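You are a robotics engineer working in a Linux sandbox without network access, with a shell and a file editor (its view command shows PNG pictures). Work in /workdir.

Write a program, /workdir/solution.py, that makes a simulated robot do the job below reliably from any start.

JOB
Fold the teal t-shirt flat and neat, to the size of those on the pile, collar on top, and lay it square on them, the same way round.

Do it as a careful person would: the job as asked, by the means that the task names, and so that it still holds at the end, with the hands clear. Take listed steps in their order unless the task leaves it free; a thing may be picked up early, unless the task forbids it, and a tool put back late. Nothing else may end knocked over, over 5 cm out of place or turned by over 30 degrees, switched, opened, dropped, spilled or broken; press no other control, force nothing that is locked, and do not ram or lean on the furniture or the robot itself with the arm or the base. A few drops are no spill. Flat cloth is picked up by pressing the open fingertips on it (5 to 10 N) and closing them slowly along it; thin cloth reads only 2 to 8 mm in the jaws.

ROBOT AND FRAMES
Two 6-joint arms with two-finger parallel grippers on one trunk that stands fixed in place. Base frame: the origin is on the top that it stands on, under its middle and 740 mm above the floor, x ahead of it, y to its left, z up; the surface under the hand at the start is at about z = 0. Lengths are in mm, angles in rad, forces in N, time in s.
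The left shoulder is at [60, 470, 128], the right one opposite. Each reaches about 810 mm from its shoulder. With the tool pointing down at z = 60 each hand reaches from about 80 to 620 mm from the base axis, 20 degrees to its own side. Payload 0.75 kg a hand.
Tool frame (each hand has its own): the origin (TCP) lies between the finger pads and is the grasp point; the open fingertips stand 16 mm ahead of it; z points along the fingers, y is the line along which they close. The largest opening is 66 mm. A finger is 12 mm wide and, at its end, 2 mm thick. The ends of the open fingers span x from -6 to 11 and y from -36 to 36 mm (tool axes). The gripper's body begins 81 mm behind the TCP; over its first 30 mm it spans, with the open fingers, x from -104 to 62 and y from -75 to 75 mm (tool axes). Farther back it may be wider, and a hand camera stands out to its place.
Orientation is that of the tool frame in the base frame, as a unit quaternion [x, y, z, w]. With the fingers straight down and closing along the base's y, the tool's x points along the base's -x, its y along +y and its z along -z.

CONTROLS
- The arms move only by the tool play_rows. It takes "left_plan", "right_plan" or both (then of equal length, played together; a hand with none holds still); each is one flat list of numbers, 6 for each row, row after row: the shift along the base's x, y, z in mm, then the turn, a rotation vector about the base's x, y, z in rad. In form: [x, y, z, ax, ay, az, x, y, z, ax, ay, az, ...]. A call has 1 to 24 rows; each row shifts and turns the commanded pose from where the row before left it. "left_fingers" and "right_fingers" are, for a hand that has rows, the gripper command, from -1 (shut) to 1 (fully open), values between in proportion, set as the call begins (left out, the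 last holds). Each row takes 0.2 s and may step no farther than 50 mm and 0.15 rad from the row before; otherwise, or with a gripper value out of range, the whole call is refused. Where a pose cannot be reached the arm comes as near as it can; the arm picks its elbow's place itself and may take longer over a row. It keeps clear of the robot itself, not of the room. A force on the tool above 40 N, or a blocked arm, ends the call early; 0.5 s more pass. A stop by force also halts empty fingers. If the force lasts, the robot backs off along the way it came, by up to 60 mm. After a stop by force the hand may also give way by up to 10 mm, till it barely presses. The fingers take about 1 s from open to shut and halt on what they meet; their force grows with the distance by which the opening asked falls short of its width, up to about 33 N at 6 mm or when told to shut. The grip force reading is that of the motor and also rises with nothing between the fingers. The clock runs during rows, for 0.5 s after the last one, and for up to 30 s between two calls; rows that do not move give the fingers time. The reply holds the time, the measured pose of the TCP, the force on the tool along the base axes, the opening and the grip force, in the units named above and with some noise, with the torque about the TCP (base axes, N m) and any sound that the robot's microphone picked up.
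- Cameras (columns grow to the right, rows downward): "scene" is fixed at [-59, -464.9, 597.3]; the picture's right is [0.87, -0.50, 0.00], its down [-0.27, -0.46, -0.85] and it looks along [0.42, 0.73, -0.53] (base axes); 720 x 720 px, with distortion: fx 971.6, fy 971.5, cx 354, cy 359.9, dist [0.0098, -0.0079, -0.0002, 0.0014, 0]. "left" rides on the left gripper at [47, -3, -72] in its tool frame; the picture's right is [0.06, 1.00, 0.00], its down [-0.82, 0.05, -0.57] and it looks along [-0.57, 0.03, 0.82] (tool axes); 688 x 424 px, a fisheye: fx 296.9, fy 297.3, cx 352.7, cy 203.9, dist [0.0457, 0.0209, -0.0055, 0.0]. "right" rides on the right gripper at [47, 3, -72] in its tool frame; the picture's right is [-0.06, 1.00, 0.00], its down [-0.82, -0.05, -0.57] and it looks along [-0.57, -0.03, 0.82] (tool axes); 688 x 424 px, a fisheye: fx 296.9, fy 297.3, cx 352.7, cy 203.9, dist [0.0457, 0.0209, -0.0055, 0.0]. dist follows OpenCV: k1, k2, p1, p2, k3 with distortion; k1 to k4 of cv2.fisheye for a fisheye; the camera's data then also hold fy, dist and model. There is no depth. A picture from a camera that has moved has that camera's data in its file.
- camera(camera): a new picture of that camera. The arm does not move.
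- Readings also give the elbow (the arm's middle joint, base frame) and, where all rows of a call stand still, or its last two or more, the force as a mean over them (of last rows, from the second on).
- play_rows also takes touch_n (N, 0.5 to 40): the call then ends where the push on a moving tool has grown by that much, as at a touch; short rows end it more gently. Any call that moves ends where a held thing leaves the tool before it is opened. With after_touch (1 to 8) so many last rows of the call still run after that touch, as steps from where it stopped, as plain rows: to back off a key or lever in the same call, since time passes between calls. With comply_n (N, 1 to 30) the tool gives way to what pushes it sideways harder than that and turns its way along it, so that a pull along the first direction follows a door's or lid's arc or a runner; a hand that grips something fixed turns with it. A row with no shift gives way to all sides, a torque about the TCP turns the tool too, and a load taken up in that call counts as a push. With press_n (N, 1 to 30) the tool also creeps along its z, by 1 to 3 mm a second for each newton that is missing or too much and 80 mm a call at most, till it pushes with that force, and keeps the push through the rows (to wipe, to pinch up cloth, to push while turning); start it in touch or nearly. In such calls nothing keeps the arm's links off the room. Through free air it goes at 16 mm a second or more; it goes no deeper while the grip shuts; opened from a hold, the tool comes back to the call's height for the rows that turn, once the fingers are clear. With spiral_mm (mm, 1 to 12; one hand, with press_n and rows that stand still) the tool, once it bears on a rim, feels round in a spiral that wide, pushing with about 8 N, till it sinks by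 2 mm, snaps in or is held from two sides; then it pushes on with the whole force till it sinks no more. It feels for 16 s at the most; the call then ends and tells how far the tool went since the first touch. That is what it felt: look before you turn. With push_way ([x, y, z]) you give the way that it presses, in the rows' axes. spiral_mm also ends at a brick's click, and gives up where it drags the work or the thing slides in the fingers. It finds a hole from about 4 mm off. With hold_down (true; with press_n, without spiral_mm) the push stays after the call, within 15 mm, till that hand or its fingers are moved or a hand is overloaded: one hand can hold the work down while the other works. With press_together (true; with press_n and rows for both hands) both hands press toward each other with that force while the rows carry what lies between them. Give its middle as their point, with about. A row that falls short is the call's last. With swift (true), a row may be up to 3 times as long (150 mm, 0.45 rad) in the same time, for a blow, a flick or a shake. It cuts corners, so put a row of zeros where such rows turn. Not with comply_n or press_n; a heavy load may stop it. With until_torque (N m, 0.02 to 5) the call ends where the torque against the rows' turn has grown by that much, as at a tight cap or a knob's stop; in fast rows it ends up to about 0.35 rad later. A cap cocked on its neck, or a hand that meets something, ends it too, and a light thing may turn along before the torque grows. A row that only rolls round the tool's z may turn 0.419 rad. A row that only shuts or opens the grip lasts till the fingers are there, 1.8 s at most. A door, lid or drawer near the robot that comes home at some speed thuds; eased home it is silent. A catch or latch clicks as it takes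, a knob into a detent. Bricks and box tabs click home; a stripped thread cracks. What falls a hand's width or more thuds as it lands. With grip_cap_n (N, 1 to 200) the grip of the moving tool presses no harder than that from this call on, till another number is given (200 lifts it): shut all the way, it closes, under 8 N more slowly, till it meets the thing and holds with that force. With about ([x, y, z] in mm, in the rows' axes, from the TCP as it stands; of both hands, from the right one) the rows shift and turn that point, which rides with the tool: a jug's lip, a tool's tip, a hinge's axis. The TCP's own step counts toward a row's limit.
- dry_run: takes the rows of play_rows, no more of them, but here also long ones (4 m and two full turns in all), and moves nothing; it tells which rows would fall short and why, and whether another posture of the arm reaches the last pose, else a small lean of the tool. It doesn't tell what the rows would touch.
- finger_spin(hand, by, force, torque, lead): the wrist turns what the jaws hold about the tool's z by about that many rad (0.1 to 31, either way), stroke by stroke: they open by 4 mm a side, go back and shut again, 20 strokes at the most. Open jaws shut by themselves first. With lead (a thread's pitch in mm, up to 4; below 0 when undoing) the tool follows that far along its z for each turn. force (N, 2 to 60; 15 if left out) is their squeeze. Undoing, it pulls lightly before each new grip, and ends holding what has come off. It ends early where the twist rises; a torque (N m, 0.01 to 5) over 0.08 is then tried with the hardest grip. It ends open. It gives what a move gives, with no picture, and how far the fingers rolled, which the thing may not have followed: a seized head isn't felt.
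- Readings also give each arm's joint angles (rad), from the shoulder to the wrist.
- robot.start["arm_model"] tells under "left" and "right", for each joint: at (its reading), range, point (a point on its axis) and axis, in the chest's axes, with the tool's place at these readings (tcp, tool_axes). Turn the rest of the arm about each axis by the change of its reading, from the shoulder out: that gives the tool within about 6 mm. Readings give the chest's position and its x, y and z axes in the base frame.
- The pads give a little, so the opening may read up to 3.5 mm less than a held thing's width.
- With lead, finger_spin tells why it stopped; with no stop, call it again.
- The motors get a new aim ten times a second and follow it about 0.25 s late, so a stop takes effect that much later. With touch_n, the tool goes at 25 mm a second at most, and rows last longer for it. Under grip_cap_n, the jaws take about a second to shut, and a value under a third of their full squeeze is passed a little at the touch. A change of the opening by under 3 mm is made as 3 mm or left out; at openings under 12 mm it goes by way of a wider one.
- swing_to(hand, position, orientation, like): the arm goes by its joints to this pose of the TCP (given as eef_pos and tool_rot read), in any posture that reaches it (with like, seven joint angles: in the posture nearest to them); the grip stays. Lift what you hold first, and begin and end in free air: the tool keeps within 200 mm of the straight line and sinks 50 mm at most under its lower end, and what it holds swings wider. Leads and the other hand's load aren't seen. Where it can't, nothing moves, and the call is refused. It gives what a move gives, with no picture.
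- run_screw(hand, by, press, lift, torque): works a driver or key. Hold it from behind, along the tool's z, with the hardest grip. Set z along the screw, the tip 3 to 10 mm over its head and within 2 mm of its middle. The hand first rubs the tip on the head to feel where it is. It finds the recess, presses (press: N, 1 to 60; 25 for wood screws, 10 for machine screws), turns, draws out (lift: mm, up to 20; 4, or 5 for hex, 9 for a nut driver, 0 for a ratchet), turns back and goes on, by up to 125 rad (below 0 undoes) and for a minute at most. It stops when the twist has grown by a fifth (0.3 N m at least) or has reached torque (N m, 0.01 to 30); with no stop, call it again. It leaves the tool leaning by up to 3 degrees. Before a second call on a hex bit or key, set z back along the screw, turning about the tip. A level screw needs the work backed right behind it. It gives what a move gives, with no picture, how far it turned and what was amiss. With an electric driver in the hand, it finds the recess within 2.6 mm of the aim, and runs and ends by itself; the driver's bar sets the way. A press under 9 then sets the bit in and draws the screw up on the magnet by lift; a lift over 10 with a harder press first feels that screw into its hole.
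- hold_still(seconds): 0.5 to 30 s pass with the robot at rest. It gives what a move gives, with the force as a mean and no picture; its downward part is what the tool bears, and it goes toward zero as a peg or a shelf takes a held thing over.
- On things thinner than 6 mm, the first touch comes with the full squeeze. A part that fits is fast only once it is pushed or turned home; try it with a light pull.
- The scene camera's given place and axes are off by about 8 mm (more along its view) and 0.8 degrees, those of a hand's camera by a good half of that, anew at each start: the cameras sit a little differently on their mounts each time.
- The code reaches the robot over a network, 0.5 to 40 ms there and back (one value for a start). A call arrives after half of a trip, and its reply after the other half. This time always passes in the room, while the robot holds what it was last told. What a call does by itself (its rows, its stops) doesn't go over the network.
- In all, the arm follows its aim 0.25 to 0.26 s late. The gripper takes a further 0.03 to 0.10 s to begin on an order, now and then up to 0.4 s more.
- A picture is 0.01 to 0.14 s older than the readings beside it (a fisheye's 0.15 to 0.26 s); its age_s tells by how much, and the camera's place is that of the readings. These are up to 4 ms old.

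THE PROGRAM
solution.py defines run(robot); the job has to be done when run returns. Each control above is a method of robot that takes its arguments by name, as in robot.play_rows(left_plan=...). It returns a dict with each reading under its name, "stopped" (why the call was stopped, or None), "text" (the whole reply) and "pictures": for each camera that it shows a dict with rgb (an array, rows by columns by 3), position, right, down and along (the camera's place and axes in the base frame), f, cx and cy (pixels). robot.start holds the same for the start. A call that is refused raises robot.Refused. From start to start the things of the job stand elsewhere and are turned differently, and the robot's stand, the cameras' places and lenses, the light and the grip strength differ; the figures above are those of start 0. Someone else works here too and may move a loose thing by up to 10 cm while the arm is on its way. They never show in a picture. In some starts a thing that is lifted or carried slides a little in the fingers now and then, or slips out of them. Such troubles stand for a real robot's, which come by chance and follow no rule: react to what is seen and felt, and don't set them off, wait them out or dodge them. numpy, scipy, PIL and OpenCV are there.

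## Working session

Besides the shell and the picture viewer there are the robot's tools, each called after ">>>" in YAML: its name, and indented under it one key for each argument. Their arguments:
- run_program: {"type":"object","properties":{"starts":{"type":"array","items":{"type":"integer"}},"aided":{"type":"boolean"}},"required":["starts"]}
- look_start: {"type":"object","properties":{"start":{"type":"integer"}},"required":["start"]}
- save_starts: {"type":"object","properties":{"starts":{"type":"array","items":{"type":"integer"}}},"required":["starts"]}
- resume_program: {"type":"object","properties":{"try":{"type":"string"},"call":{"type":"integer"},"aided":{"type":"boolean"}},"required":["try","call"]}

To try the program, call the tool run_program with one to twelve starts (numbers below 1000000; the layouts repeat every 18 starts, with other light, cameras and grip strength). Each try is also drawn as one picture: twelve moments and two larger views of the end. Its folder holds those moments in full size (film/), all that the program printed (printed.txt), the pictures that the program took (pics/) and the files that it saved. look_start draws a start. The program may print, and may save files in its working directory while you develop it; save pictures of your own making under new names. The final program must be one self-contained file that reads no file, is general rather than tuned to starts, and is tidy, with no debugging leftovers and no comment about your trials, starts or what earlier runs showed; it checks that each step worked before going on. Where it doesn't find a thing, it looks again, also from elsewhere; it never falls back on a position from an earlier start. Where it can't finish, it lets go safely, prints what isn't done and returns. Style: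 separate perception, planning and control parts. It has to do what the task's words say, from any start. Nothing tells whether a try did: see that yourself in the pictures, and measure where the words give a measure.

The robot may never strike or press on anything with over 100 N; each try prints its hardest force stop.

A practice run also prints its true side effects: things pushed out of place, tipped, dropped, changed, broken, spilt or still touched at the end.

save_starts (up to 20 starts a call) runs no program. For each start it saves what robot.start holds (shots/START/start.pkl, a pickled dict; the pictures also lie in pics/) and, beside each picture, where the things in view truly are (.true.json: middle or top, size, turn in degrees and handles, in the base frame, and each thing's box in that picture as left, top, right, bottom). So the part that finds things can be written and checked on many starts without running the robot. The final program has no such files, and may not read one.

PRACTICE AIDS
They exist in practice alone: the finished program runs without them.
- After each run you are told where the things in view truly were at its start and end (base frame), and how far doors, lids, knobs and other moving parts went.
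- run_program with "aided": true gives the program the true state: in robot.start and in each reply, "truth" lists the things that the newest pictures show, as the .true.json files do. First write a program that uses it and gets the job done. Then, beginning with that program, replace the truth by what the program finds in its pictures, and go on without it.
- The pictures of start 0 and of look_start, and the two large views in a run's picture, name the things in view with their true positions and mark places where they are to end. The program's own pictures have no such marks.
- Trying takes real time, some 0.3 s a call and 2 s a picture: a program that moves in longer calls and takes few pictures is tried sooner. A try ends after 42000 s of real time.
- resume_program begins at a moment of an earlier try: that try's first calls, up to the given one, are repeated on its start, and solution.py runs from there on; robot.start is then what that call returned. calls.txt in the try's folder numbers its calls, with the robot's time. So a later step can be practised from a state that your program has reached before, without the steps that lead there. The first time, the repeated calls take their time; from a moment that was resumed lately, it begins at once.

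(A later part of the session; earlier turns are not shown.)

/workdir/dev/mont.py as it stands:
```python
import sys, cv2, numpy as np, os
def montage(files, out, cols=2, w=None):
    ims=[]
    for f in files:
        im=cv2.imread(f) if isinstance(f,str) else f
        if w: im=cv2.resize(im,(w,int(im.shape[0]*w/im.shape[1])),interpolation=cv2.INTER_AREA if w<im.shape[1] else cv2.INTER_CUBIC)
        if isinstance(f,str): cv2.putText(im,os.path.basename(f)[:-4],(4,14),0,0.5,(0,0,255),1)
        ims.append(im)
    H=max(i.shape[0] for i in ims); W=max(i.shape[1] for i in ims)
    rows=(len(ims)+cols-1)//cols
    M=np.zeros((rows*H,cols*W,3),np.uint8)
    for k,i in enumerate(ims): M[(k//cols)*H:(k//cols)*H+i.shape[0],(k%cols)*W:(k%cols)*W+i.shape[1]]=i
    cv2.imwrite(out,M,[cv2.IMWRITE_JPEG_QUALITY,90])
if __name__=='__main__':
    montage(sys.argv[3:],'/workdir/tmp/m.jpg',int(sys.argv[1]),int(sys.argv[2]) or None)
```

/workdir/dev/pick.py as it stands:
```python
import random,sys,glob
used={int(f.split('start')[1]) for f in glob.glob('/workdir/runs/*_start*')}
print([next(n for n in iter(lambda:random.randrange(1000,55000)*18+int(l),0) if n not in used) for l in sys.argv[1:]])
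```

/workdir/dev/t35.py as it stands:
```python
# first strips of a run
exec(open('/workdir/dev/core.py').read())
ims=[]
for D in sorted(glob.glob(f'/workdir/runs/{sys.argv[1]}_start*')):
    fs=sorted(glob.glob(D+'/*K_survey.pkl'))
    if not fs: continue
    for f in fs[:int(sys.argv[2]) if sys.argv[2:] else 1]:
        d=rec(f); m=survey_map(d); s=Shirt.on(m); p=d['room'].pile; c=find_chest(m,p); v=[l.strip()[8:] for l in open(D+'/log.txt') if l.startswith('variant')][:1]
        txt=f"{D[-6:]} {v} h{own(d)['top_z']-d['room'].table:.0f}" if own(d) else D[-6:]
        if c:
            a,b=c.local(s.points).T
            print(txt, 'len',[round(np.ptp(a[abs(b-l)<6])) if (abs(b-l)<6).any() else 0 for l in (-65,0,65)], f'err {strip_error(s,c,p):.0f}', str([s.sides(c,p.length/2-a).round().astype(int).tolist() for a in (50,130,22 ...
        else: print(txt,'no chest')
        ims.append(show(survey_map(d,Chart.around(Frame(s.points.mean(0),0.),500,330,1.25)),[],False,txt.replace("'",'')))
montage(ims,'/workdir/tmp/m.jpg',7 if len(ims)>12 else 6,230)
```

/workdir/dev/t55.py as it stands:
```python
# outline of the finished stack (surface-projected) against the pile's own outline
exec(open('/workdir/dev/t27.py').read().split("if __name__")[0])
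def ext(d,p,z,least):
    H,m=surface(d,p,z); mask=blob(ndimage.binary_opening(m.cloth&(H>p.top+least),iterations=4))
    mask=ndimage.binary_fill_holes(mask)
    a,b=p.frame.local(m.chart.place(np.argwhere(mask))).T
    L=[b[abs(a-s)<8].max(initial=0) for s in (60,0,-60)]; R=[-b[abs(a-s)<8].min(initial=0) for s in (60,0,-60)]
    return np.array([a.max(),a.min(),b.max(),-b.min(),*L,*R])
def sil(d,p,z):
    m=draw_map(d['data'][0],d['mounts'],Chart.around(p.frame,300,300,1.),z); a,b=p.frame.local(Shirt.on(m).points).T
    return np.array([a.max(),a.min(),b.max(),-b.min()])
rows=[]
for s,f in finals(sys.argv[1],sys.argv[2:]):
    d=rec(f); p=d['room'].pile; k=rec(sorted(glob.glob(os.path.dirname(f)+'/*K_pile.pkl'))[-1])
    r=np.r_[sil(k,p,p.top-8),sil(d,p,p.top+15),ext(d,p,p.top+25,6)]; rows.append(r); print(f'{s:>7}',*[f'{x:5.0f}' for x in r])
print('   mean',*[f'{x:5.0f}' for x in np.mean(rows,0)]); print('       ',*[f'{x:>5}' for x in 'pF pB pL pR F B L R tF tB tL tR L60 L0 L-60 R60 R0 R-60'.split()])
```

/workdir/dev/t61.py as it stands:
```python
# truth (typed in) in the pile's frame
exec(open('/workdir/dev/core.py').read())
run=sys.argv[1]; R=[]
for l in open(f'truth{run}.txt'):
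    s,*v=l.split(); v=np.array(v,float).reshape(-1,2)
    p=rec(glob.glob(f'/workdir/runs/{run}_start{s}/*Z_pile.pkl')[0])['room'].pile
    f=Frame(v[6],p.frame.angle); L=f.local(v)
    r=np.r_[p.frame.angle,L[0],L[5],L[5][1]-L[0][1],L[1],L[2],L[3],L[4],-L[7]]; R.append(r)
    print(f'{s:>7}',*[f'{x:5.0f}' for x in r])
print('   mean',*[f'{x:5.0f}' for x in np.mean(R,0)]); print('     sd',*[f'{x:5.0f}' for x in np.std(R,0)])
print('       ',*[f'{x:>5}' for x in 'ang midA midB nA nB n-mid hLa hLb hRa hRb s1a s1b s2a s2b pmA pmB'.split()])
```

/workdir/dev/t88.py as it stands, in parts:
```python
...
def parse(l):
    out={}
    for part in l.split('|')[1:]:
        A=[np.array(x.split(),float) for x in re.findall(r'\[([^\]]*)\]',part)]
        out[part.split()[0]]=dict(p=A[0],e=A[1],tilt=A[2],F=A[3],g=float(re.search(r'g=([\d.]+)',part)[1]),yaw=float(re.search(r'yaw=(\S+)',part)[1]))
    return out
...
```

View /workdir/tmp/m.jpg

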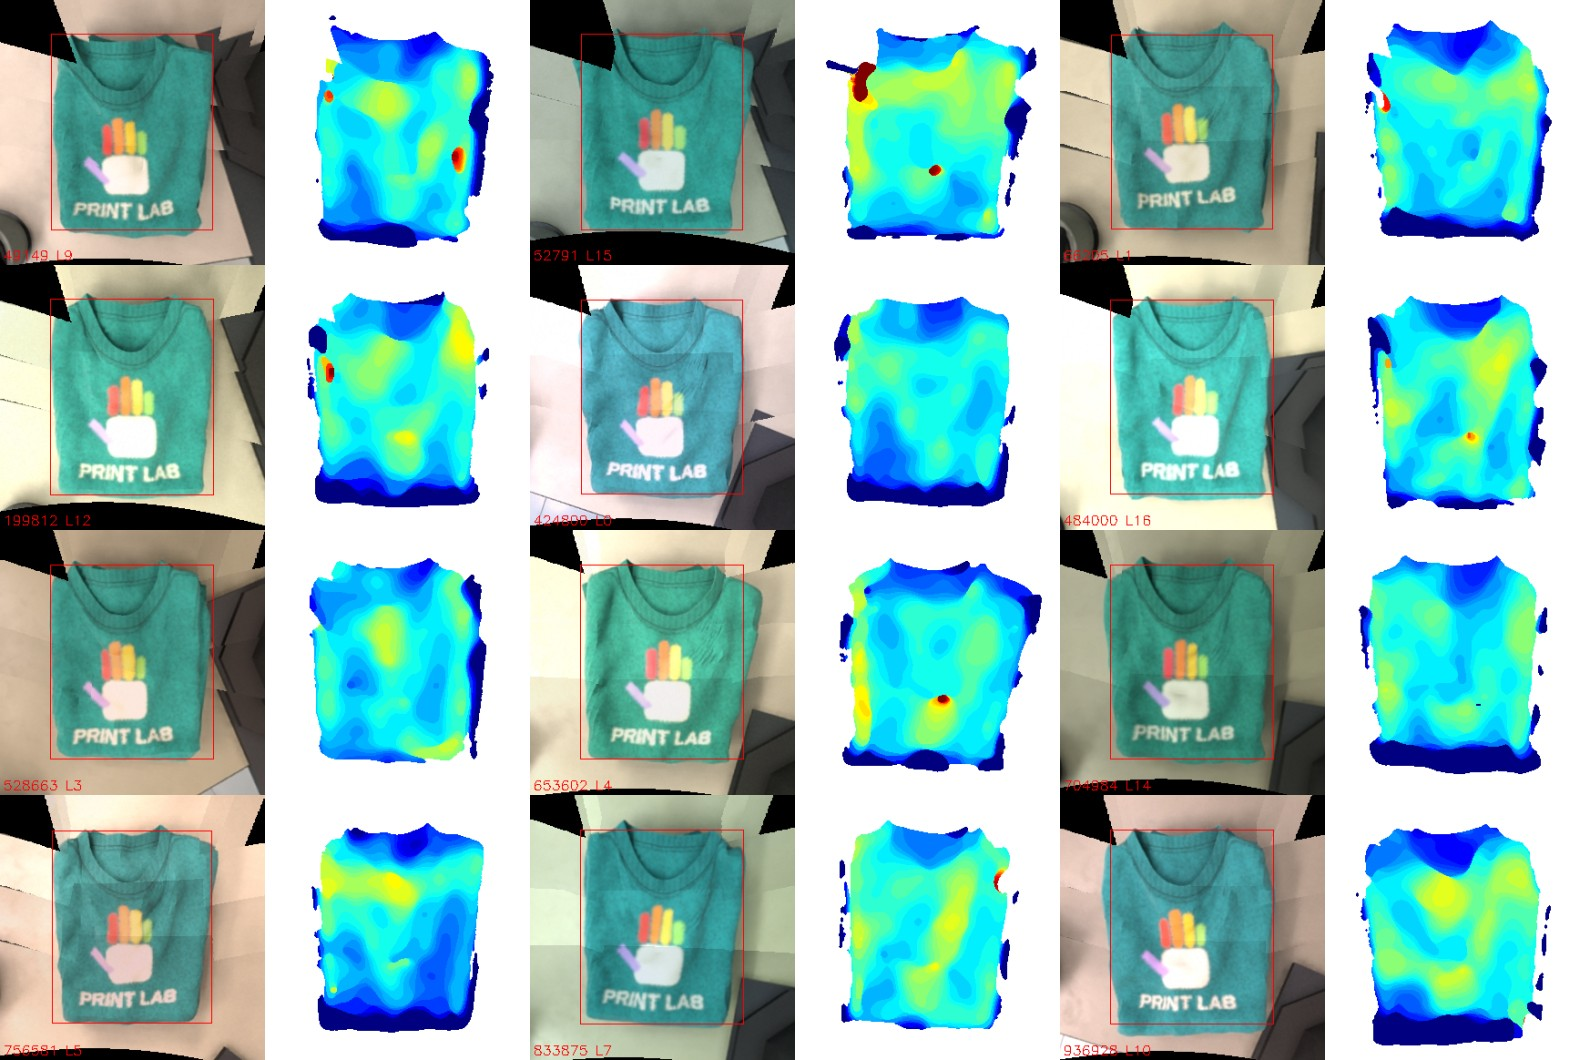

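View /workdir/runs/043_start653602/film.png

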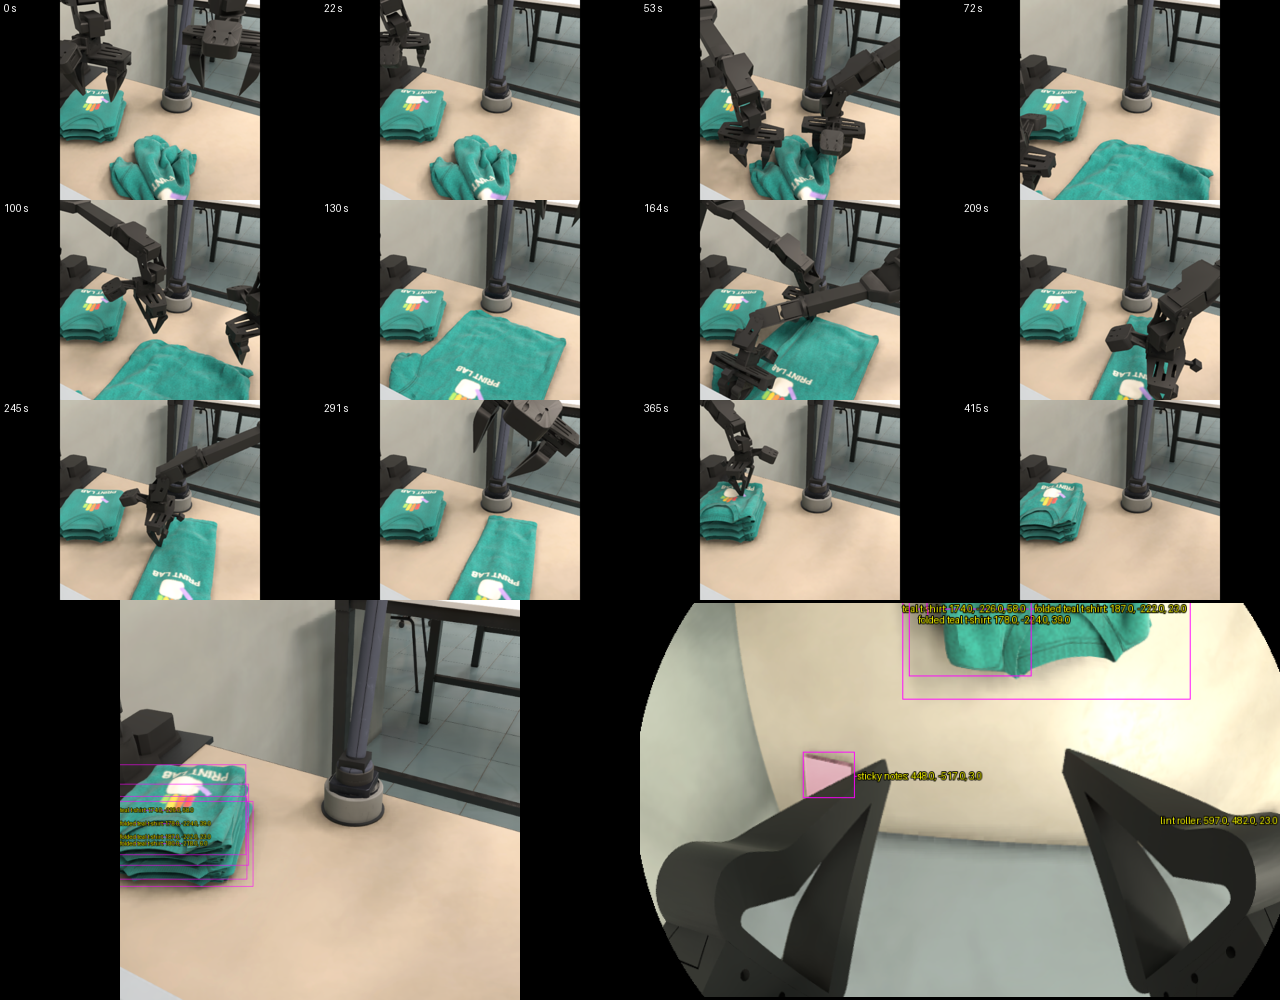

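View /workdir/runs/043_start52791/film.png

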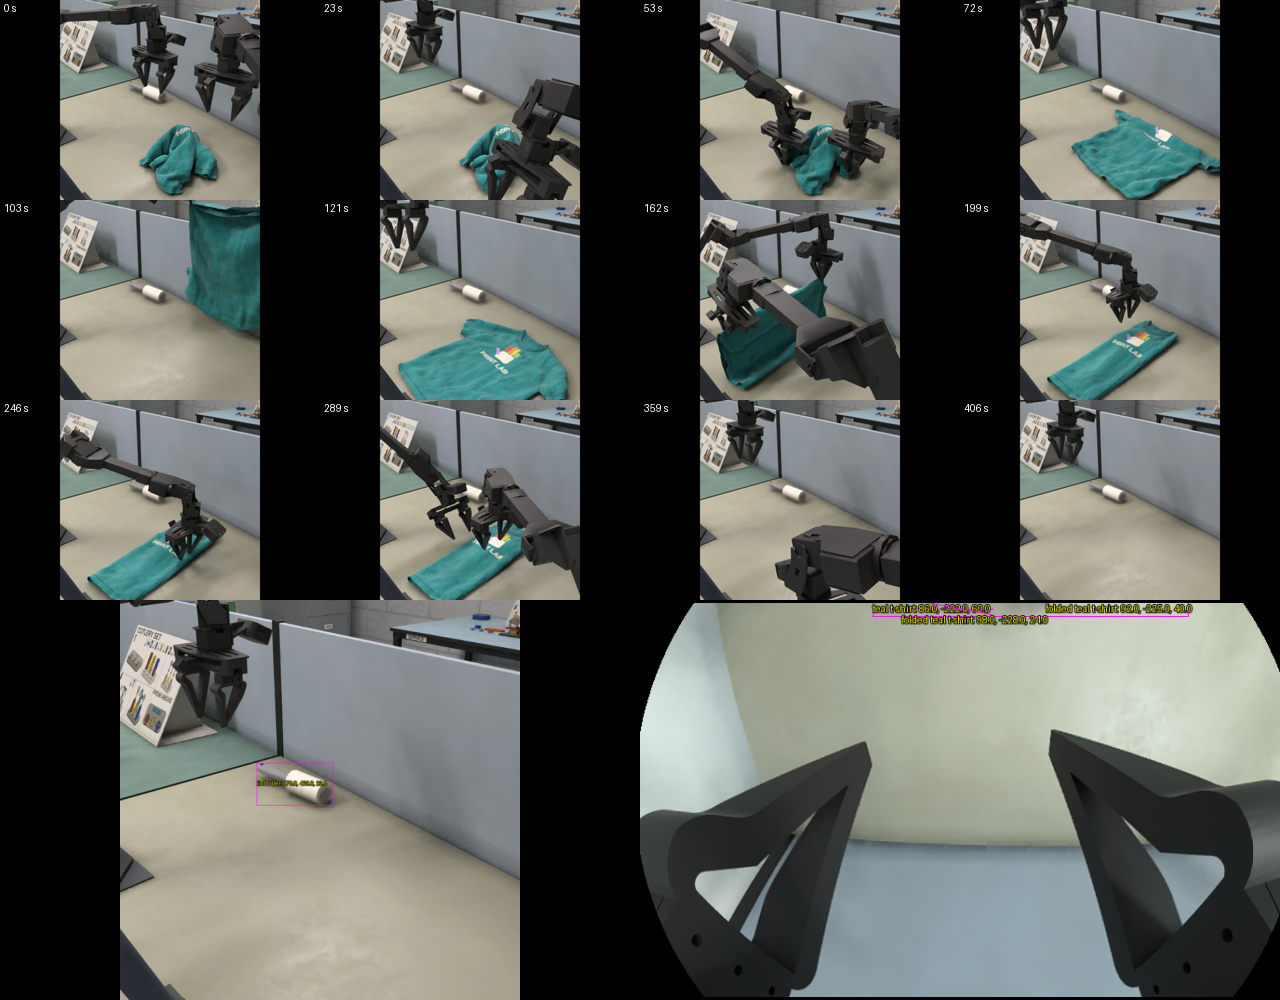

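```bash
cd /workdir/dev; cmp ../solution.py clean_043.py && echo same; cat ../runs/043*/printed.txt | sort | uniq -c; python3 t35.py 043
```

```text
same
     12 Done.
199812 len [433, 425, 432] err 0 [[83,83],[86,81],[83,78],[82,77],[77,78]]
424800 len [421, 421, 435] err 0 [[80,81],[84,83],[84,78],[80,72],[75,71]]
484000 len [434, 426, 434] err 0 [[83,83],[88,84],[89,78],[85,77],[82,75]]
t49149 len [424, 426, 434] err 0 [[69,89],[79,91],[83,74],[82,71],[80,69]]
t52791 len [432, 426, 436] err 1 [[81,85],[88,82],[94,78],[94,73],[91,68]]
528663 len [436, 429, 432] err 0 [[79,90],[84,87],[85,82],[81,79],[77,82]]
653602 len [426, 430, 442] err 0 [[83,91],[90,84],[93,78],[91,71],[87,65]]
t66205 len [431, 422, 431] err 0 [[80,87],[84,86],[86,79],[87,78],[82,77]]
704984 len [435, 423, 433] err 0 [[80,87],[82,87],[82,84],[76,84],[71,83]]
756581 len [426, 422, 427] err 0 [[75,87],[82,84],[84,76],[86,73],[80,73]]
833875 len [431, 425, 437] err 0 [[86,77],[86,79],[86,80],[85,80],[79,81]]
936928 len [428, 432, 433] err 1 [[83,90],[84,90],[82,87],[77,80],[66,73]]
```

```bash
cd /workdir; cmp solution.py dev/clean_043.py && echo same; grep -nEi "truth|pickle|open\(|\.note|debug|layout|trial|sleep|imwrite|print\(" solution.py; python3 - <<'E'
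import ast,re
s=open('solution.py').read(); t=ast.parse(s)
names={n.name for n in ast.walk(t) if isinstance(n,(ast.FunctionDef,ast.ClassDef))}|{n.id for n in ast.walk(t) if isinstance(n,ast.Name) and isinstance(n.ctx,ast.Store)}
print('used once:',[n for n in names if len(re.findall(r'\b'+n+r'\b',s))<2]); print('longest line',max(map(len,s.split('\n'))))
E
cd dev; python3 pick.py 2 6 8 11 13 17 4 15 9 16 10 7
```

```text
same
300:        trial = adjusted(x)
301:        return cross_rays([trial[v.hand].corrected(v) for v in views], pairs)
1561:                print('Trouble:', trouble)
1567:            print('The hands are not parked:', trouble)
1568:        print(f'Not done: {self.missing}.' if self.missing else 'Done.')
used once: []
longest line 120
[823214, 179394, 782198, 889031, 87241, 386891, 965002, 681945, 516393, 18376, 515026, 306331]
```

>>> run_program:
  starts: [823214,179394,782198,889031,87241,386891,965002,681945,516393,18376,515026,306331]

```text
start 823214: the program ran to its end; ended at 411 s after 223 calls; force stops 0; side effects: none; picture: runs/044_start823214/film.png
truly, at the start (base frame, mm): teal t-shirt middle [220.0, 99.0, 19.0], its own corners (two of the hem, then the upper outer ends) [[187.0, 108.0, -5.0], [182.0, 83.0, -5.0], [250.0, 14.0, -5.0], [113.0, 152.0, -5.0]], the middle of its top edge [223.0, 147.0, -5.0], 25% lying open; folded teal t-shirt middle [119.0, -206.0, 43.0]; folded teal t-shirt middle [125.0, -204.0, 23.0]; folded teal t-shirt middle [117.0, -201.0, 3.0]; lint roller middle [466.0, 535.0, 19.0], turned -76.0 degrees
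truly, at the end (base frame, mm): teal t-shirt middle [110.0, -209.0, 54.0], its own corners (two of the hem, then the upper outer ends) [[187.0, -147.0, 58.0], [213.0, -225.0, 50.0], [141.0, -138.0, 60.0], [164.0, -223.0, 48.0]], the middle of its top edge [211.0, -160.0, 54.0], 26% lying open; folded teal t-shirt middle [116.0, -207.0, 35.0]; folded teal t-shirt middle [123.0, -205.0, 19.0]; folded teal t-shirt middle [116.0, -201.0, 2.0]; lint roller middle [466.0, 535.0, 19.0], turned -76.0 degrees; sticky notes middle [567.0, -470.0, -1.0], turned -93.0 degrees
Done.

start 179394: the program ran to its end; ended at 399 s after 221 calls; force stops 0; side effects: none; picture: runs/044_start179394/film.png
truly, at the start (base frame, mm): teal t-shirt middle [305.0, 108.0, 24.0], its own corners (two of the hem, then the upper outer ends) [[279.0, 130.0, 1.0], [264.0, 109.0, 1.0], [297.0, 17.0, 0.0], [230.0, 200.0, 0.0]], the middle of its top edge [327.0, 150.0, 1.0], 25% lying open; folded teal t-shirt middle [103.0, -166.0, 48.0]; folded teal t-shirt middle [109.0, -166.0, 28.0]; folded teal t-shirt middle [102.0, -161.0, 9.0]; lint roller middle [495.0, 583.0, 25.0], turned -81.0 degrees
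truly, at the end (base frame, mm): teal t-shirt middle [95.0, -164.0, 58.0], its own corners (two of the hem, then the upper outer ends) [[190.0, -142.0, 62.0], [181.0, -185.0, 61.0], [134.0, -113.0, 66.0], [141.0, -165.0, 54.0]], the middle of its top edge [204.0, -144.0, 58.0], 25% lying open; folded teal t-shirt middle [99.0, -167.0, 40.0]; folded teal t-shirt middle [107.0, -166.0, 24.0]; folded teal t-shirt middle [101.0, -161.0, 8.0]; sticky notes middle [507.0, -427.0, 4.0], turned -98.0 degrees; lint roller middle [495.0, 583.0, 25.0], turned -81.0 degrees
Done.

start 782198: the program ran to its end; ended at 409 s after 223 calls; force stops 0; side effects: none; picture: runs/044_start782198/film.png
truly, at the start (base frame, mm): teal t-shirt middle [205.0, 139.0, 19.0], its own corners (two of the hem, then the upper outer ends) [[174.0, 154.0, -4.0], [165.0, 131.0, -4.0], [219.0, 49.0, -5.0], [110.0, 211.0, -5.0]], the middle of its top edge [217.0, 185.0, -4.0], 25% lying open; sticky notes middle [572.0, -338.0, -1.0], turned -88.0 degrees; lint roller middle [379.0, 654.0, 20.0], turned -71.0 degrees; folded teal t-shirt middle [134.0, -185.0, 43.0]; folded teal t-shirt middle [140.0, -185.0, 23.0]; folded teal t-shirt middle [133.0, -180.0, 4.0]
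truly, at the end (base frame, mm): teal t-shirt middle [124.0, -182.0, 54.0], its own corners (two of the hem, then the upper outer ends) [[210.0, -129.0, 53.0], [209.0, -206.0, 52.0], [164.0, -128.0, 62.0], [173.0, -194.0, 49.0]], the middle of its top edge [238.0, -160.0, 54.0], 27% lying open; folded teal t-shirt middle [129.0, -185.0, 35.0]; folded teal t-shirt middle [138.0, -185.0, 19.0]; folded teal t-shirt middle [132.0, -180.0, 2.0]; sticky notes middle [572.0, -338.0, -1.0], turned -88.0 degrees; lint roller middle [379.0, 654.0, 20.0], turned -71.0 degrees
Done.

start 889031: the program ran to its end; ended at 409 s after 224 calls; force stops 0; side effects: none; picture: runs/044_start889031/film.png
truly, at the start (base frame, mm): teal t-shirt middle [327.0, 42.0, 22.0], its own corners (two of the hem, then the upper outer ends) [[301.0, 64.0, -1.0], [286.0, 43.0, -1.0], [322.0, -48.0, -2.0], [250.0, 133.0, -2.0]], the middle of its top edge [349.0, 85.0, -1.0], 25% lying open; folded teal t-shirt middle [103.0, -193.0, 46.0]; folded teal t-shirt middle [109.0, -195.0, 26.0]; folded teal t-shirt middle [104.0, -188.0, 7.0]; lint roller middle [592.0, 510.0, 23.0], turned -89.0 degrees
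truly, at the end (base frame, mm): teal t-shirt middle [91.0, -186.0, 59.0], its own corners (two of the hem, then the upper outer ends) [[143.0, -222.0, 60.0], [147.0, -195.0, 55.0], [160.0, -161.0, 64.0], [130.0, -238.0, 59.0]], the middle of its top edge [229.0, -200.0, 56.0], 27% lying open; folded teal t-shirt middle [100.0, -192.0, 40.0]; folded teal t-shirt middle [108.0, -194.0, 23.0]; folded teal t-shirt middle [103.0, -188.0, 6.0]; sticky notes middle [463.0, -492.0, 2.0], turned -106.0 degrees; lint roller middle [592.0, 510.0, 23.0], turned -89.0 degrees
Done.

start 87241: the program ran to its end; ended at 413 s after 222 calls; force stops 0; side effects: none; picture: runs/044_start87241/film.png
truly, at the start (base frame, mm): teal t-shirt middle [286.0, -5.0, 24.0], its own corners (two of the hem, then the upper outer ends) [[261.0, 18.0, 1.0], [245.0, -2.0, 1.0], [275.0, -95.0, 0.0], [215.0, 90.0, 0.0]], the middle of its top edge [310.0, 36.0, 1.0], 25% lying open; folded teal t-shirt middle [135.0, -244.0, 48.0]; folded teal t-shirt middle [141.0, -246.0, 28.0]; folded teal t-shirt middle [136.0, -239.0, 9.0]; lint roller middle [591.0, 396.0, 25.0], turned -93.0 degrees
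truly, at the end (base frame, mm): teal t-shirt middle [127.0, -239.0, 61.0], its own corners (two of the hem, then the upper outer ends) [[236.0, -245.0, 60.0], [191.0, -292.0, 61.0], [182.0, -197.0, 60.0], [135.0, -316.0, 57.0]], the middle of its top edge [243.0, -248.0, 63.0], 25% lying open; folded teal t-shirt middle [132.0, -243.0, 41.0]; folded teal t-shirt middle [139.0, -246.0, 24.0]; folded teal t-shirt middle [135.0, -239.0, 8.0]; lint roller middle [591.0, 396.0, 25.0], turned -93.0 degrees; sticky notes middle [394.0, -594.0, 4.0], turned -110.0 degrees
Done.

start 386891: the program ran to its end; ended at 409 s after 224 calls; force stops 0; side effects: none; picture: runs/044_start386891/film.png
truly, at the start (base frame, mm): teal t-shirt middle [322.0, 146.0, 19.0], its own corners (two of the hem, then the upper outer ends) [[301.0, 173.0, -4.0], [282.0, 156.0, -4.0], [295.0, 59.0, -4.0], [267.0, 252.0, -4.0]], the middle of its top edge [352.0, 182.0, -4.0], 25% lying open; folded teal t-shirt middle [192.0, -158.0, 44.0]; folded teal t-shirt middle [198.0, -157.0, 24.0]; folded teal t-shirt middle [190.0, -154.0, 4.0]; lint roller middle [526.0, 564.0, 20.0], turned -85.0 degrees
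truly, at the end (base frame, mm): teal t-shirt middle [186.0, -163.0, 55.0], its own corners (two of the hem, then the upper outer ends) [[265.0, -91.0, 55.0], [283.0, -160.0, 58.0], [213.0, -102.0, 62.0], [244.0, -201.0, 51.0]], the middle of its top edge [295.0, -148.0, 53.0], 27% lying open; folded teal t-shirt middle [190.0, -160.0, 36.0]; folded teal t-shirt middle [197.0, -158.0, 20.0]; folded teal t-shirt middle [190.0, -154.0, 3.0]; sticky notes middle [475.0, -445.0, 0.0], turned -102.0 degrees; lint roller middle [526.0, 564.0, 20.0], turned -85.0 degrees
Done.

start 965002: the program ran to its end; ended at 402 s after 222 calls; force stops 0; side effects: none; picture: runs/044_start965002/film.png
truly, at the start (base frame, mm): teal t-shirt middle [330.0, 46.0, 23.0], its own corners (two of the hem, then the upper outer ends) [[301.0, 64.0, -1.0], [290.0, 41.0, -1.0], [338.0, -44.0, -1.0], [241.0, 125.0, -1.0]], the middle of its top edge [346.0, 91.0, -1.0], 25% lying open; folded teal t-shirt middle [182.0, -222.0, 47.0]; folded teal t-shirt middle [188.0, -221.0, 27.0]; folded teal t-shirt middle [181.0, -217.0, 7.0]; lint roller middle [597.0, 482.0, 23.0], turned -91.0 degrees
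truly, at the end (base frame, mm): teal t-shirt middle [173.0, -220.0, 59.0], its own corners (two of the hem, then the upper outer ends) [[258.0, -132.0, 57.0], [278.0, -236.0, 59.0], [222.0, -173.0, 60.0], [229.0, -264.0, 59.0]], the middle of its top edge [277.0, -189.0, 58.0], 27% lying open; folded teal t-shirt middle [179.0, -222.0, 40.0]; folded teal t-shirt middle [187.0, -222.0, 24.0]; folded teal t-shirt middle [180.0, -218.0, 6.0]; sticky notes middle [448.0, -517.0, 3.0], turned -108.0 degrees; lint roller middle [597.0, 482.0, 23.0], turned -91.0 degrees
Done.

start 681945: the program ran to its end; ended at 398 s after 220 calls; force stops 0; side effects: none; picture: runs/044_start681945/film.png
truly, at the start (base frame, mm): teal t-shirt middle [342.0, 35.0, 22.0], its own corners (two of the hem, then the upper outer ends) [[313.0, 53.0, -1.0], [302.0, 30.0, -1.0], [350.0, -55.0, -2.0], [253.0, 114.0, -2.0]], the middle of its top edge [358.0, 80.0, -1.0], 25% lying open; folded teal t-shirt middle [95.0, -226.0, 46.0]; folded teal t-shirt middle [100.0, -229.0, 26.0]; folded teal t-shirt middle [97.0, -221.0, 7.0]; lint roller middle [570.0, 469.0, 23.0], turned -87.0 degrees
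truly, at the end (base frame, mm): teal t-shirt middle [83.0, -217.0, 59.0], its own corners (two of the hem, then the upper outer ends) [[174.0, -243.0, 57.0], [145.0, -259.0, 63.0], [148.0, -181.0, 66.0], [99.0, -288.0, 65.0]], the middle of its top edge [190.0, -265.0, 58.0], 25% lying open; folded teal t-shirt middle [91.0, -224.0, 40.0]; folded teal t-shirt middle [98.0, -228.0, 23.0]; folded teal t-shirt middle [96.0, -221.0, 6.0]; lint roller middle [570.0, 469.0, 23.0], turned -87.0 degrees; sticky notes middle [475.0, -536.0, 2.0], turned -104.0 degrees
Done.

start 516393: the program ran to its end; ended at 404 s after 223 calls; force stops 0; side effects: none; picture: runs/044_start516393/film.png
truly, at the start (base frame, mm): teal t-shirt middle [335.0, 42.0, 25.0], its own corners (two of the hem, then the upper outer ends) [[303.0, 54.0, 1.0], [296.0, 30.0, 1.0], [359.0, -45.0, 1.0], [233.0, 103.0, 1.0]], the middle of its top edge [342.0, 89.0, 1.0], 25% lying open; folded teal t-shirt middle [85.0, -235.0, 49.0]; folded teal t-shirt middle [91.0, -238.0, 29.0]; folded teal t-shirt middle [87.0, -231.0, 9.0]
truly, at the end (base frame, mm): teal t-shirt middle [74.0, -231.0, 61.0], its own corners (two of the hem, then the upper outer ends) [[178.0, -240.0, 61.0], [139.0, -283.0, 63.0], [142.0, -205.0, 72.0], [101.0, -293.0, 62.0]], the middle of its top edge [187.0, -265.0, 61.0], 26% lying open; folded teal t-shirt middle [83.0, -235.0, 43.0]; folded teal t-shirt middle [90.0, -238.0, 27.0]; folded teal t-shirt middle [86.0, -231.0, 9.0]; sticky notes middle [442.0, -509.0, 5.0], turned -108.0 degrees
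Done.

start 18376: the program ran to its end; ended at 405 s after 220 calls; force stops 0; side effects: none; picture: runs/044_start18376/film.png
truly, at the start (base frame, mm): teal t-shirt middle [266.0, 68.0, 23.0], its own corners (two of the hem, then the upper outer ends) [[236.0, 85.0, -1.0], [225.0, 62.0, -1.0], [275.0, -22.0, -1.0], [175.0, 145.0, -1.0]], the middle of its top edge [280.0, 113.0, -1.0], 25% lying open; folded teal t-shirt middle [154.0, -261.0, 47.0]; folded teal t-shirt middle [160.0, -263.0, 27.0]; folded teal t-shirt middle [154.0, -257.0, 7.0]; lint roller middle [551.0, 468.0, 24.0], turned -86.0 degrees
truly, at the end (base frame, mm): teal t-shirt middle [143.0, -254.0, 61.0], its own corners (two of the hem, then the upper outer ends) [[231.0, -256.0, 64.0], [221.0, -308.0, 64.0], [204.0, -219.0, 66.0], [184.0, -295.0, 65.0]], the middle of its top edge [255.0, -266.0, 58.0], 26% lying open; folded teal t-shirt middle [151.0, -260.0, 40.0]; folded teal t-shirt middle [158.0, -263.0, 24.0]; folded teal t-shirt middle [154.0, -257.0, 6.0]; lint roller middle [551.0, 468.0, 24.0], turned -86.0 degrees; sticky notes middle [487.0, -540.0, 3.0], turned -103.0 degrees
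Done.

start 515026: the program ran to its end; ended at 412 s after 223 calls; force stops 0; side effects: none; picture: runs/044_start515026/film.png
truly, at the start (base frame, mm): teal t-shirt middle [285.0, 160.0, 17.0], its own corners (two of the hem, then the upper outer ends) [[251.0, 159.0, -6.0], [254.0, 134.0, -6.0], [339.0, 87.0, -6.0], [168.0, 179.0, -7.0]], the middle of its top edge [274.0, 206.0, -6.0], 25% lying open; folded teal t-shirt middle [143.0, -214.0, 41.0]; folded teal t-shirt middle [148.0, -212.0, 22.0]; folded teal t-shirt middle [140.0, -210.0, 2.0]; lint roller middle [451.0, 598.0, 18.0], turned -76.0 degrees
truly, at the end (base frame, mm): teal t-shirt middle [133.0, -216.0, 54.0], its own corners (two of the hem, then the upper outer ends) [[212.0, -152.0, 53.0], [241.0, -220.0, 51.0], [179.0, -163.0, 63.0], [192.0, -241.0, 50.0]], the middle of its top edge [229.0, -165.0, 51.0], 27% lying open; folded teal t-shirt middle [138.0, -216.0, 34.0]; folded teal t-shirt middle [147.0, -213.0, 18.0]; folded teal t-shirt middle [140.0, -210.0, 1.0]; lint roller middle [451.0, 598.0, 18.0], turned -76.0 degrees; sticky notes middle [565.0, -406.0, -3.0], turned -93.0 degrees
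Done.

start 306331: the program ran to its end; ended at 404 s after 223 calls; force stops 0; side effects: none; picture: runs/044_start306331/film.png
truly, at the start (base frame, mm): teal t-shirt middle [219.0, 73.0, 22.0], its own corners (two of the hem, then the upper outer ends) [[196.0, 98.0, -2.0], [179.0, 79.0, -2.0], [201.0, -16.0, -2.0], [156.0, 173.0, -2.0]], the middle of its top edge [247.0, 112.0, -2.0], 25% lying open; folded teal t-shirt middle [202.0, -238.0, 46.0]; folded teal t-shirt middle [208.0, -238.0, 26.0]; folded teal t-shirt middle [201.0, -233.0, 6.0]; lint roller middle [472.0, 559.0, 22.0], turned -78.0 degrees
truly, at the end (base frame, mm): teal t-shirt middle [192.0, -240.0, 58.0], its own corners (two of the hem, then the upper outer ends) [[286.0, -231.0, 55.0], [283.0, -248.0, 53.0], [230.0, -182.0, 64.0], [242.0, -276.0, 62.0]], the middle of its top edge [306.0, -221.0, 56.0], 26% lying open; folded teal t-shirt middle [198.0, -239.0, 39.0]; folded teal t-shirt middle [206.0, -238.0, 22.0]; folded teal t-shirt middle [200.0, -234.0, 5.0]; lint roller middle [472.0, 559.0, 22.0], turned -78.0 degrees; sticky notes middle [534.0, -449.0, 2.0], turned -95.0 degrees
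Done.
```

```bash
cd /workdir/dev; cat > truth044.txt <<'E'
823214 110 -209 187 -147 213 -225 141 -138 164 -223 211 -160 116 -207 119 -206
179394 95 -164 190 -142 181 -185 134 -113 141 -165 204 -144 99 -167 103 -166
782198 124 -182 210 -129 209 -206 164 -128 173 -194 238 -160 129 -185 134 -185
889031 91 -186 143 -222 147 -195 160 -161 130 -238 229 -200 100 -192 103 -193
87241 127 -239 236 -245 191 -292 182 -197 135 -316 243 -248 132 -243 135 -244
386891 186 -163 265 -91 283 -160 213 -102 244 -201 295 -148 190 -160 192 -158
965002 173 -220 258 -132 278 -236 222 -173 229 -264 277 -189 179 -222 182 -222
681945 83 -217 174 -243 145 -259 148 -181 99 -288 190 -265 91 -224 95 -226
516393 74 -231 178 -240 139 -283 142 -205 101 -293 187 -265 83 -235 85 -235
18376 143 -254 231 -256 221 -308 204 -219 184 -295 255 -266 151 -260 154 -261
515026 133 -216 212 -152 241 -220 179 -163 192 -241 229 -165 138 -216 143 -214
306331 192 -240 286 -231 283 -248 230 -182 242 -276 306 -221 198 -239 202 -238
E
python3 ev.py 044; (python3 t55.py 044 > ../tmp/b.txt & python3 t27.py 044 > ../tmp/c.txt; wait); cat ../tmp/b.txt ../tmp/c.txt; python3 t61.py 044
```

```text
[('179394', 43), ('t18376', 43), ('306331', 43), ('386891', 43), ('515026', 43), ('516393', 43), ('681945', 43), ('782198', 43), ('823214', 43), ('t87241', 43), ('889031', 43), ('965002', 43)]
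  18376   114  -110    94    93   115  -118    96    94   113  -120   100    93    95    92    88    86    82    79
  87241   112  -111    95    92   122  -116    90    86   117   -99    94    88    94    92    86    88    78    80
 179394   112  -110    92    93   112  -112    86    88   113  -101    82    90    81    82    81    90    85    80
 306331   113  -111    93    94   116  -114    86    95   117  -117    89    96    82    88    82    93    84    82
 386891   113  -110    92    93   116  -108    88   105   118  -108    90   105    90    85    79   103    95    84
 515026   114  -110    94    92   113  -114   100   102   114  -109   103   102   101    92    89    98    87    78
 516393   112  -111    92    94   116  -115    85    99   116  -118    84   101    78    83    78    96    88    82
 681945   115  -110    93    94   117  -117    89    94   117  -116    89    94    83    85    85    92    83    75
 782198   114  -110    94    93   120  -111    94    89   121  -112    94    90    87    94    86    89    86    81
 823214   112  -110    95    92   113  -118    90    95   112  -112    87    98    86    86    84    95    92    82
 889031   113  -110    94    92   124  -116    90    89   125  -110    92    91    89    90    86    81    87    80
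 965002   115  -110    95    94   113  -113   104   102   113  -107   101    94    95    95    85    93    88    79
   mean   113  -110    94    93   116  -114    92    95   116  -111    92    95    88    89    84    92    86    80
           pF    pB    pL    pR     F     B     L     R    tF    tB    tL    tR   L60    L0  L-60   R60    R0  R-60
18376 L16 h[17 23 32] sd 4.1 print [-1  6] 1 err 10
87241 L13 h[13 20 26] sd 3.9 print [ 4 15] 1 err 17
179394 L6 h[ 8 16 23] sd 4.5 print [2 0] -1 err 5
306331 L7 h[16 22 29] sd 4.5 print [ 4 -4] -3 err 10
386891 L17 h[12 20 26] sd 4.4 print [  4 -12] -5 err 22
515026 L10 h[14 18 24] sd 3.1 print [1 6] 0 err 9
516393 L9 h[13 20 26] sd 5.3 print [3 1] -1 err 7
681945 L15 h[14 23 29] sd 5.4 print [2 2] -3 err 9
782198 L8 h[12 19 25] sd 3.8 print [6 1] 2 err 12
823214 L2 h[10 17 28] sd 5.4 print [0 1] 1 err 9
889031 L11 h[12 20 29] sd 5.2 print [1 6] 1 err 16
965002 L4 h[14 18 28] sd 4.6 print [-2  3] 0 err 11
 823214    21    -6     0   106    10    10    88    31    84   -52    48    55    39   -32    -3     0
 179394     6    -4     3   107    12     8    93    15    80   -26    40    50    42    -2    -4    -1
 782198     8    -5     4   111    10     6    88    44    76   -32    43    52    42   -15    -5     1
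 889031    -9   -10     5   129    12     8    47   -23    47     4    54    40    37   -41    -3     1
  87241   -13    -6     3   109    20    17   102    21    69   -34    38    56    19   -70    -3     0
 386891    19    -5    -2   103   -23   -21    93    41    88   -30    41    47    38   -56    -3    -1
 965002    16    -5     4   103     5     1   101    65    91   -41    55    35    36   -54    -3     1
 681945   -21   -10     4   107    -3    -6    84    12    63   -13    38    61    30   -57    -4     0
 516393   -18   -10     1   108     4     3    92    25    68   -28    47    47    35   -50    -2    -1
  18376    -9    -9     5   104    10     6    78    16    77   -36    46    49    38   -29    -3     1
 515026    24    -5     2   104    10     8    94    28    92   -46    59    32    39   -45    -5     0
 306331    12    -6     0   109    -5    -5    88   -10    81   -26    43    49    35   -45    -4    -0
   mean     3    -7     2   108     5     3    87    22    76   -30    46    48    36   -41    -4     0
     sd    15     2     2     7    11    10    14    22    13    14     7     8     6    18     1     1
          ang  midA  midB    nA    nB n-mid   hLa   hLb   hRa   hRb   s1a   s1b   s2a   s2b   pmA   pmB
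```

View /workdir/tmp/m.jpg

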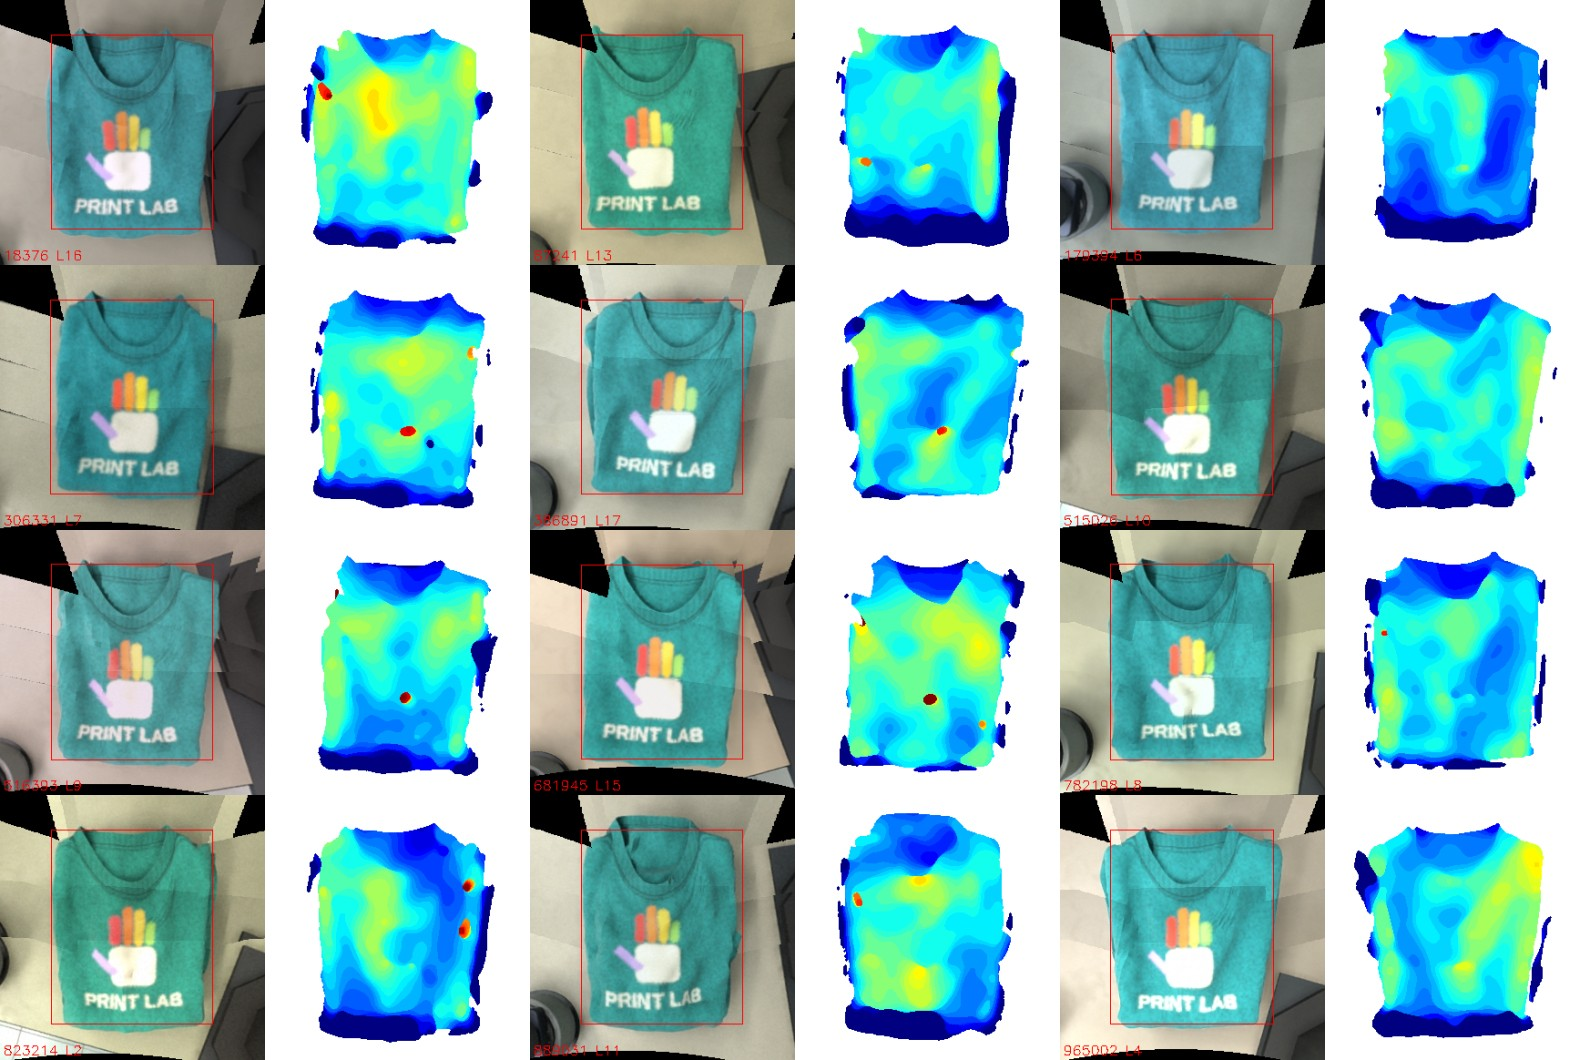

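```bash
cd /workdir/dev; cmp ../solution.py clean_043.py && echo same; cat ../runs/044*/printed.txt | sort | uniq -c; python3 - <<'E'
exec(open('core.py').read())
fs=[f for f in sorted(glob.glob('/workdir/runs/044_start889031/pics/*.png')) if '/000_' not in f and 'scene' not in f]
montage([cv2.imread(fs[i]) for i in (22,27,33,37,38,39,40,41,42)],'/workdir/tmp/m.jpg',3,530)
E
```

```text
same
     12 Done.
```

View /workdir/tmp/m.jpg

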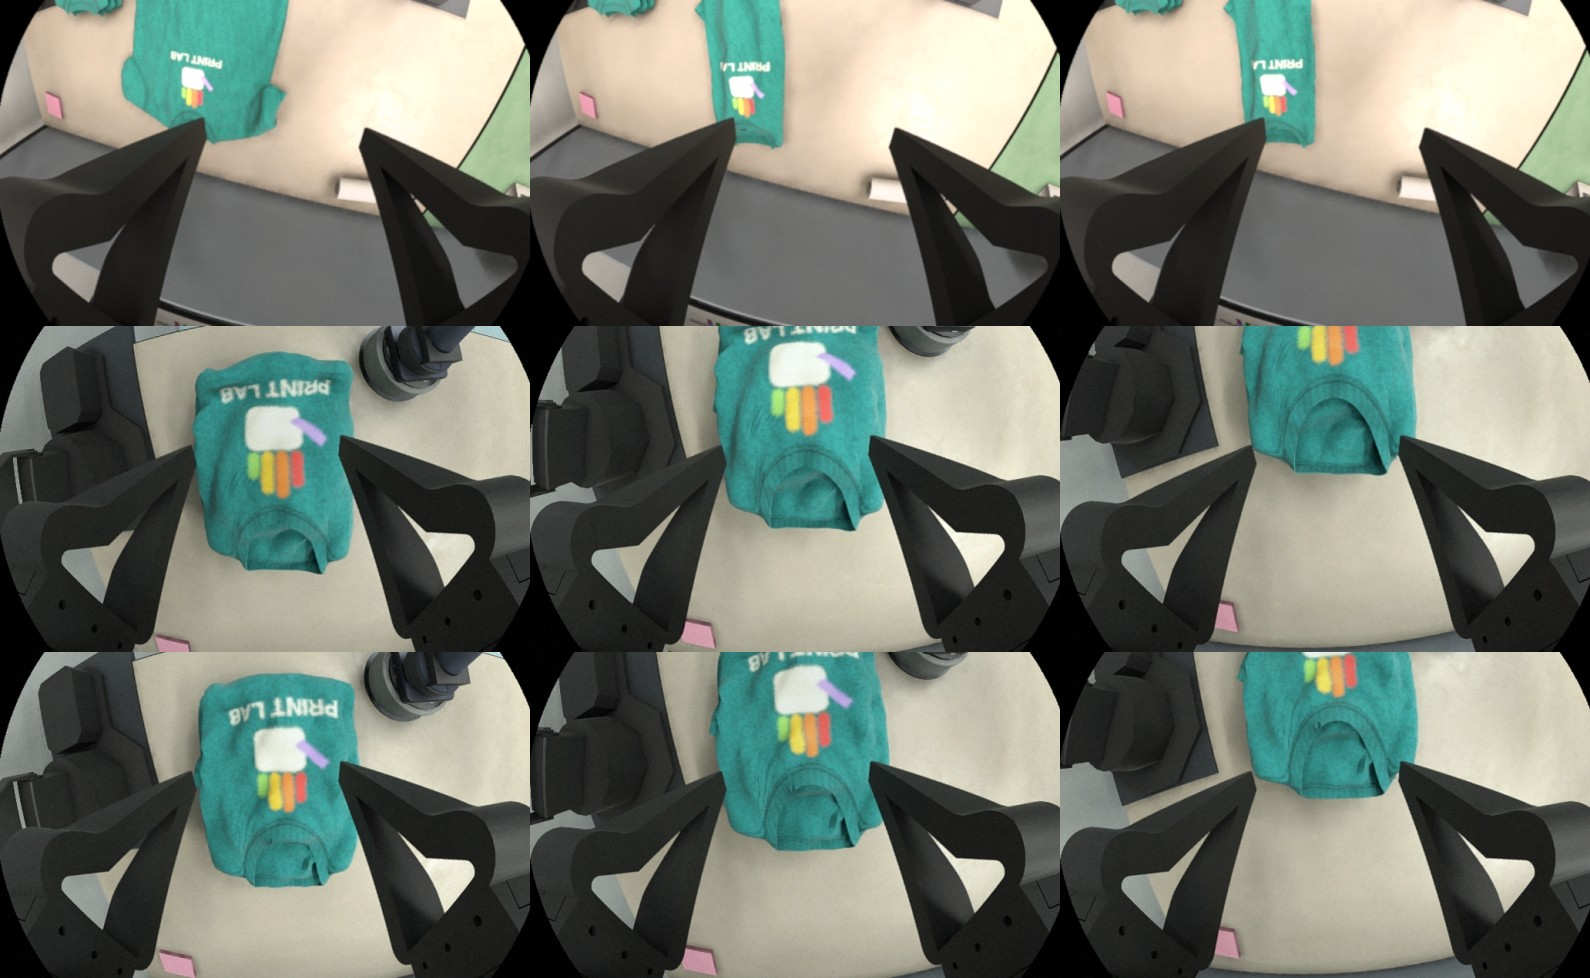

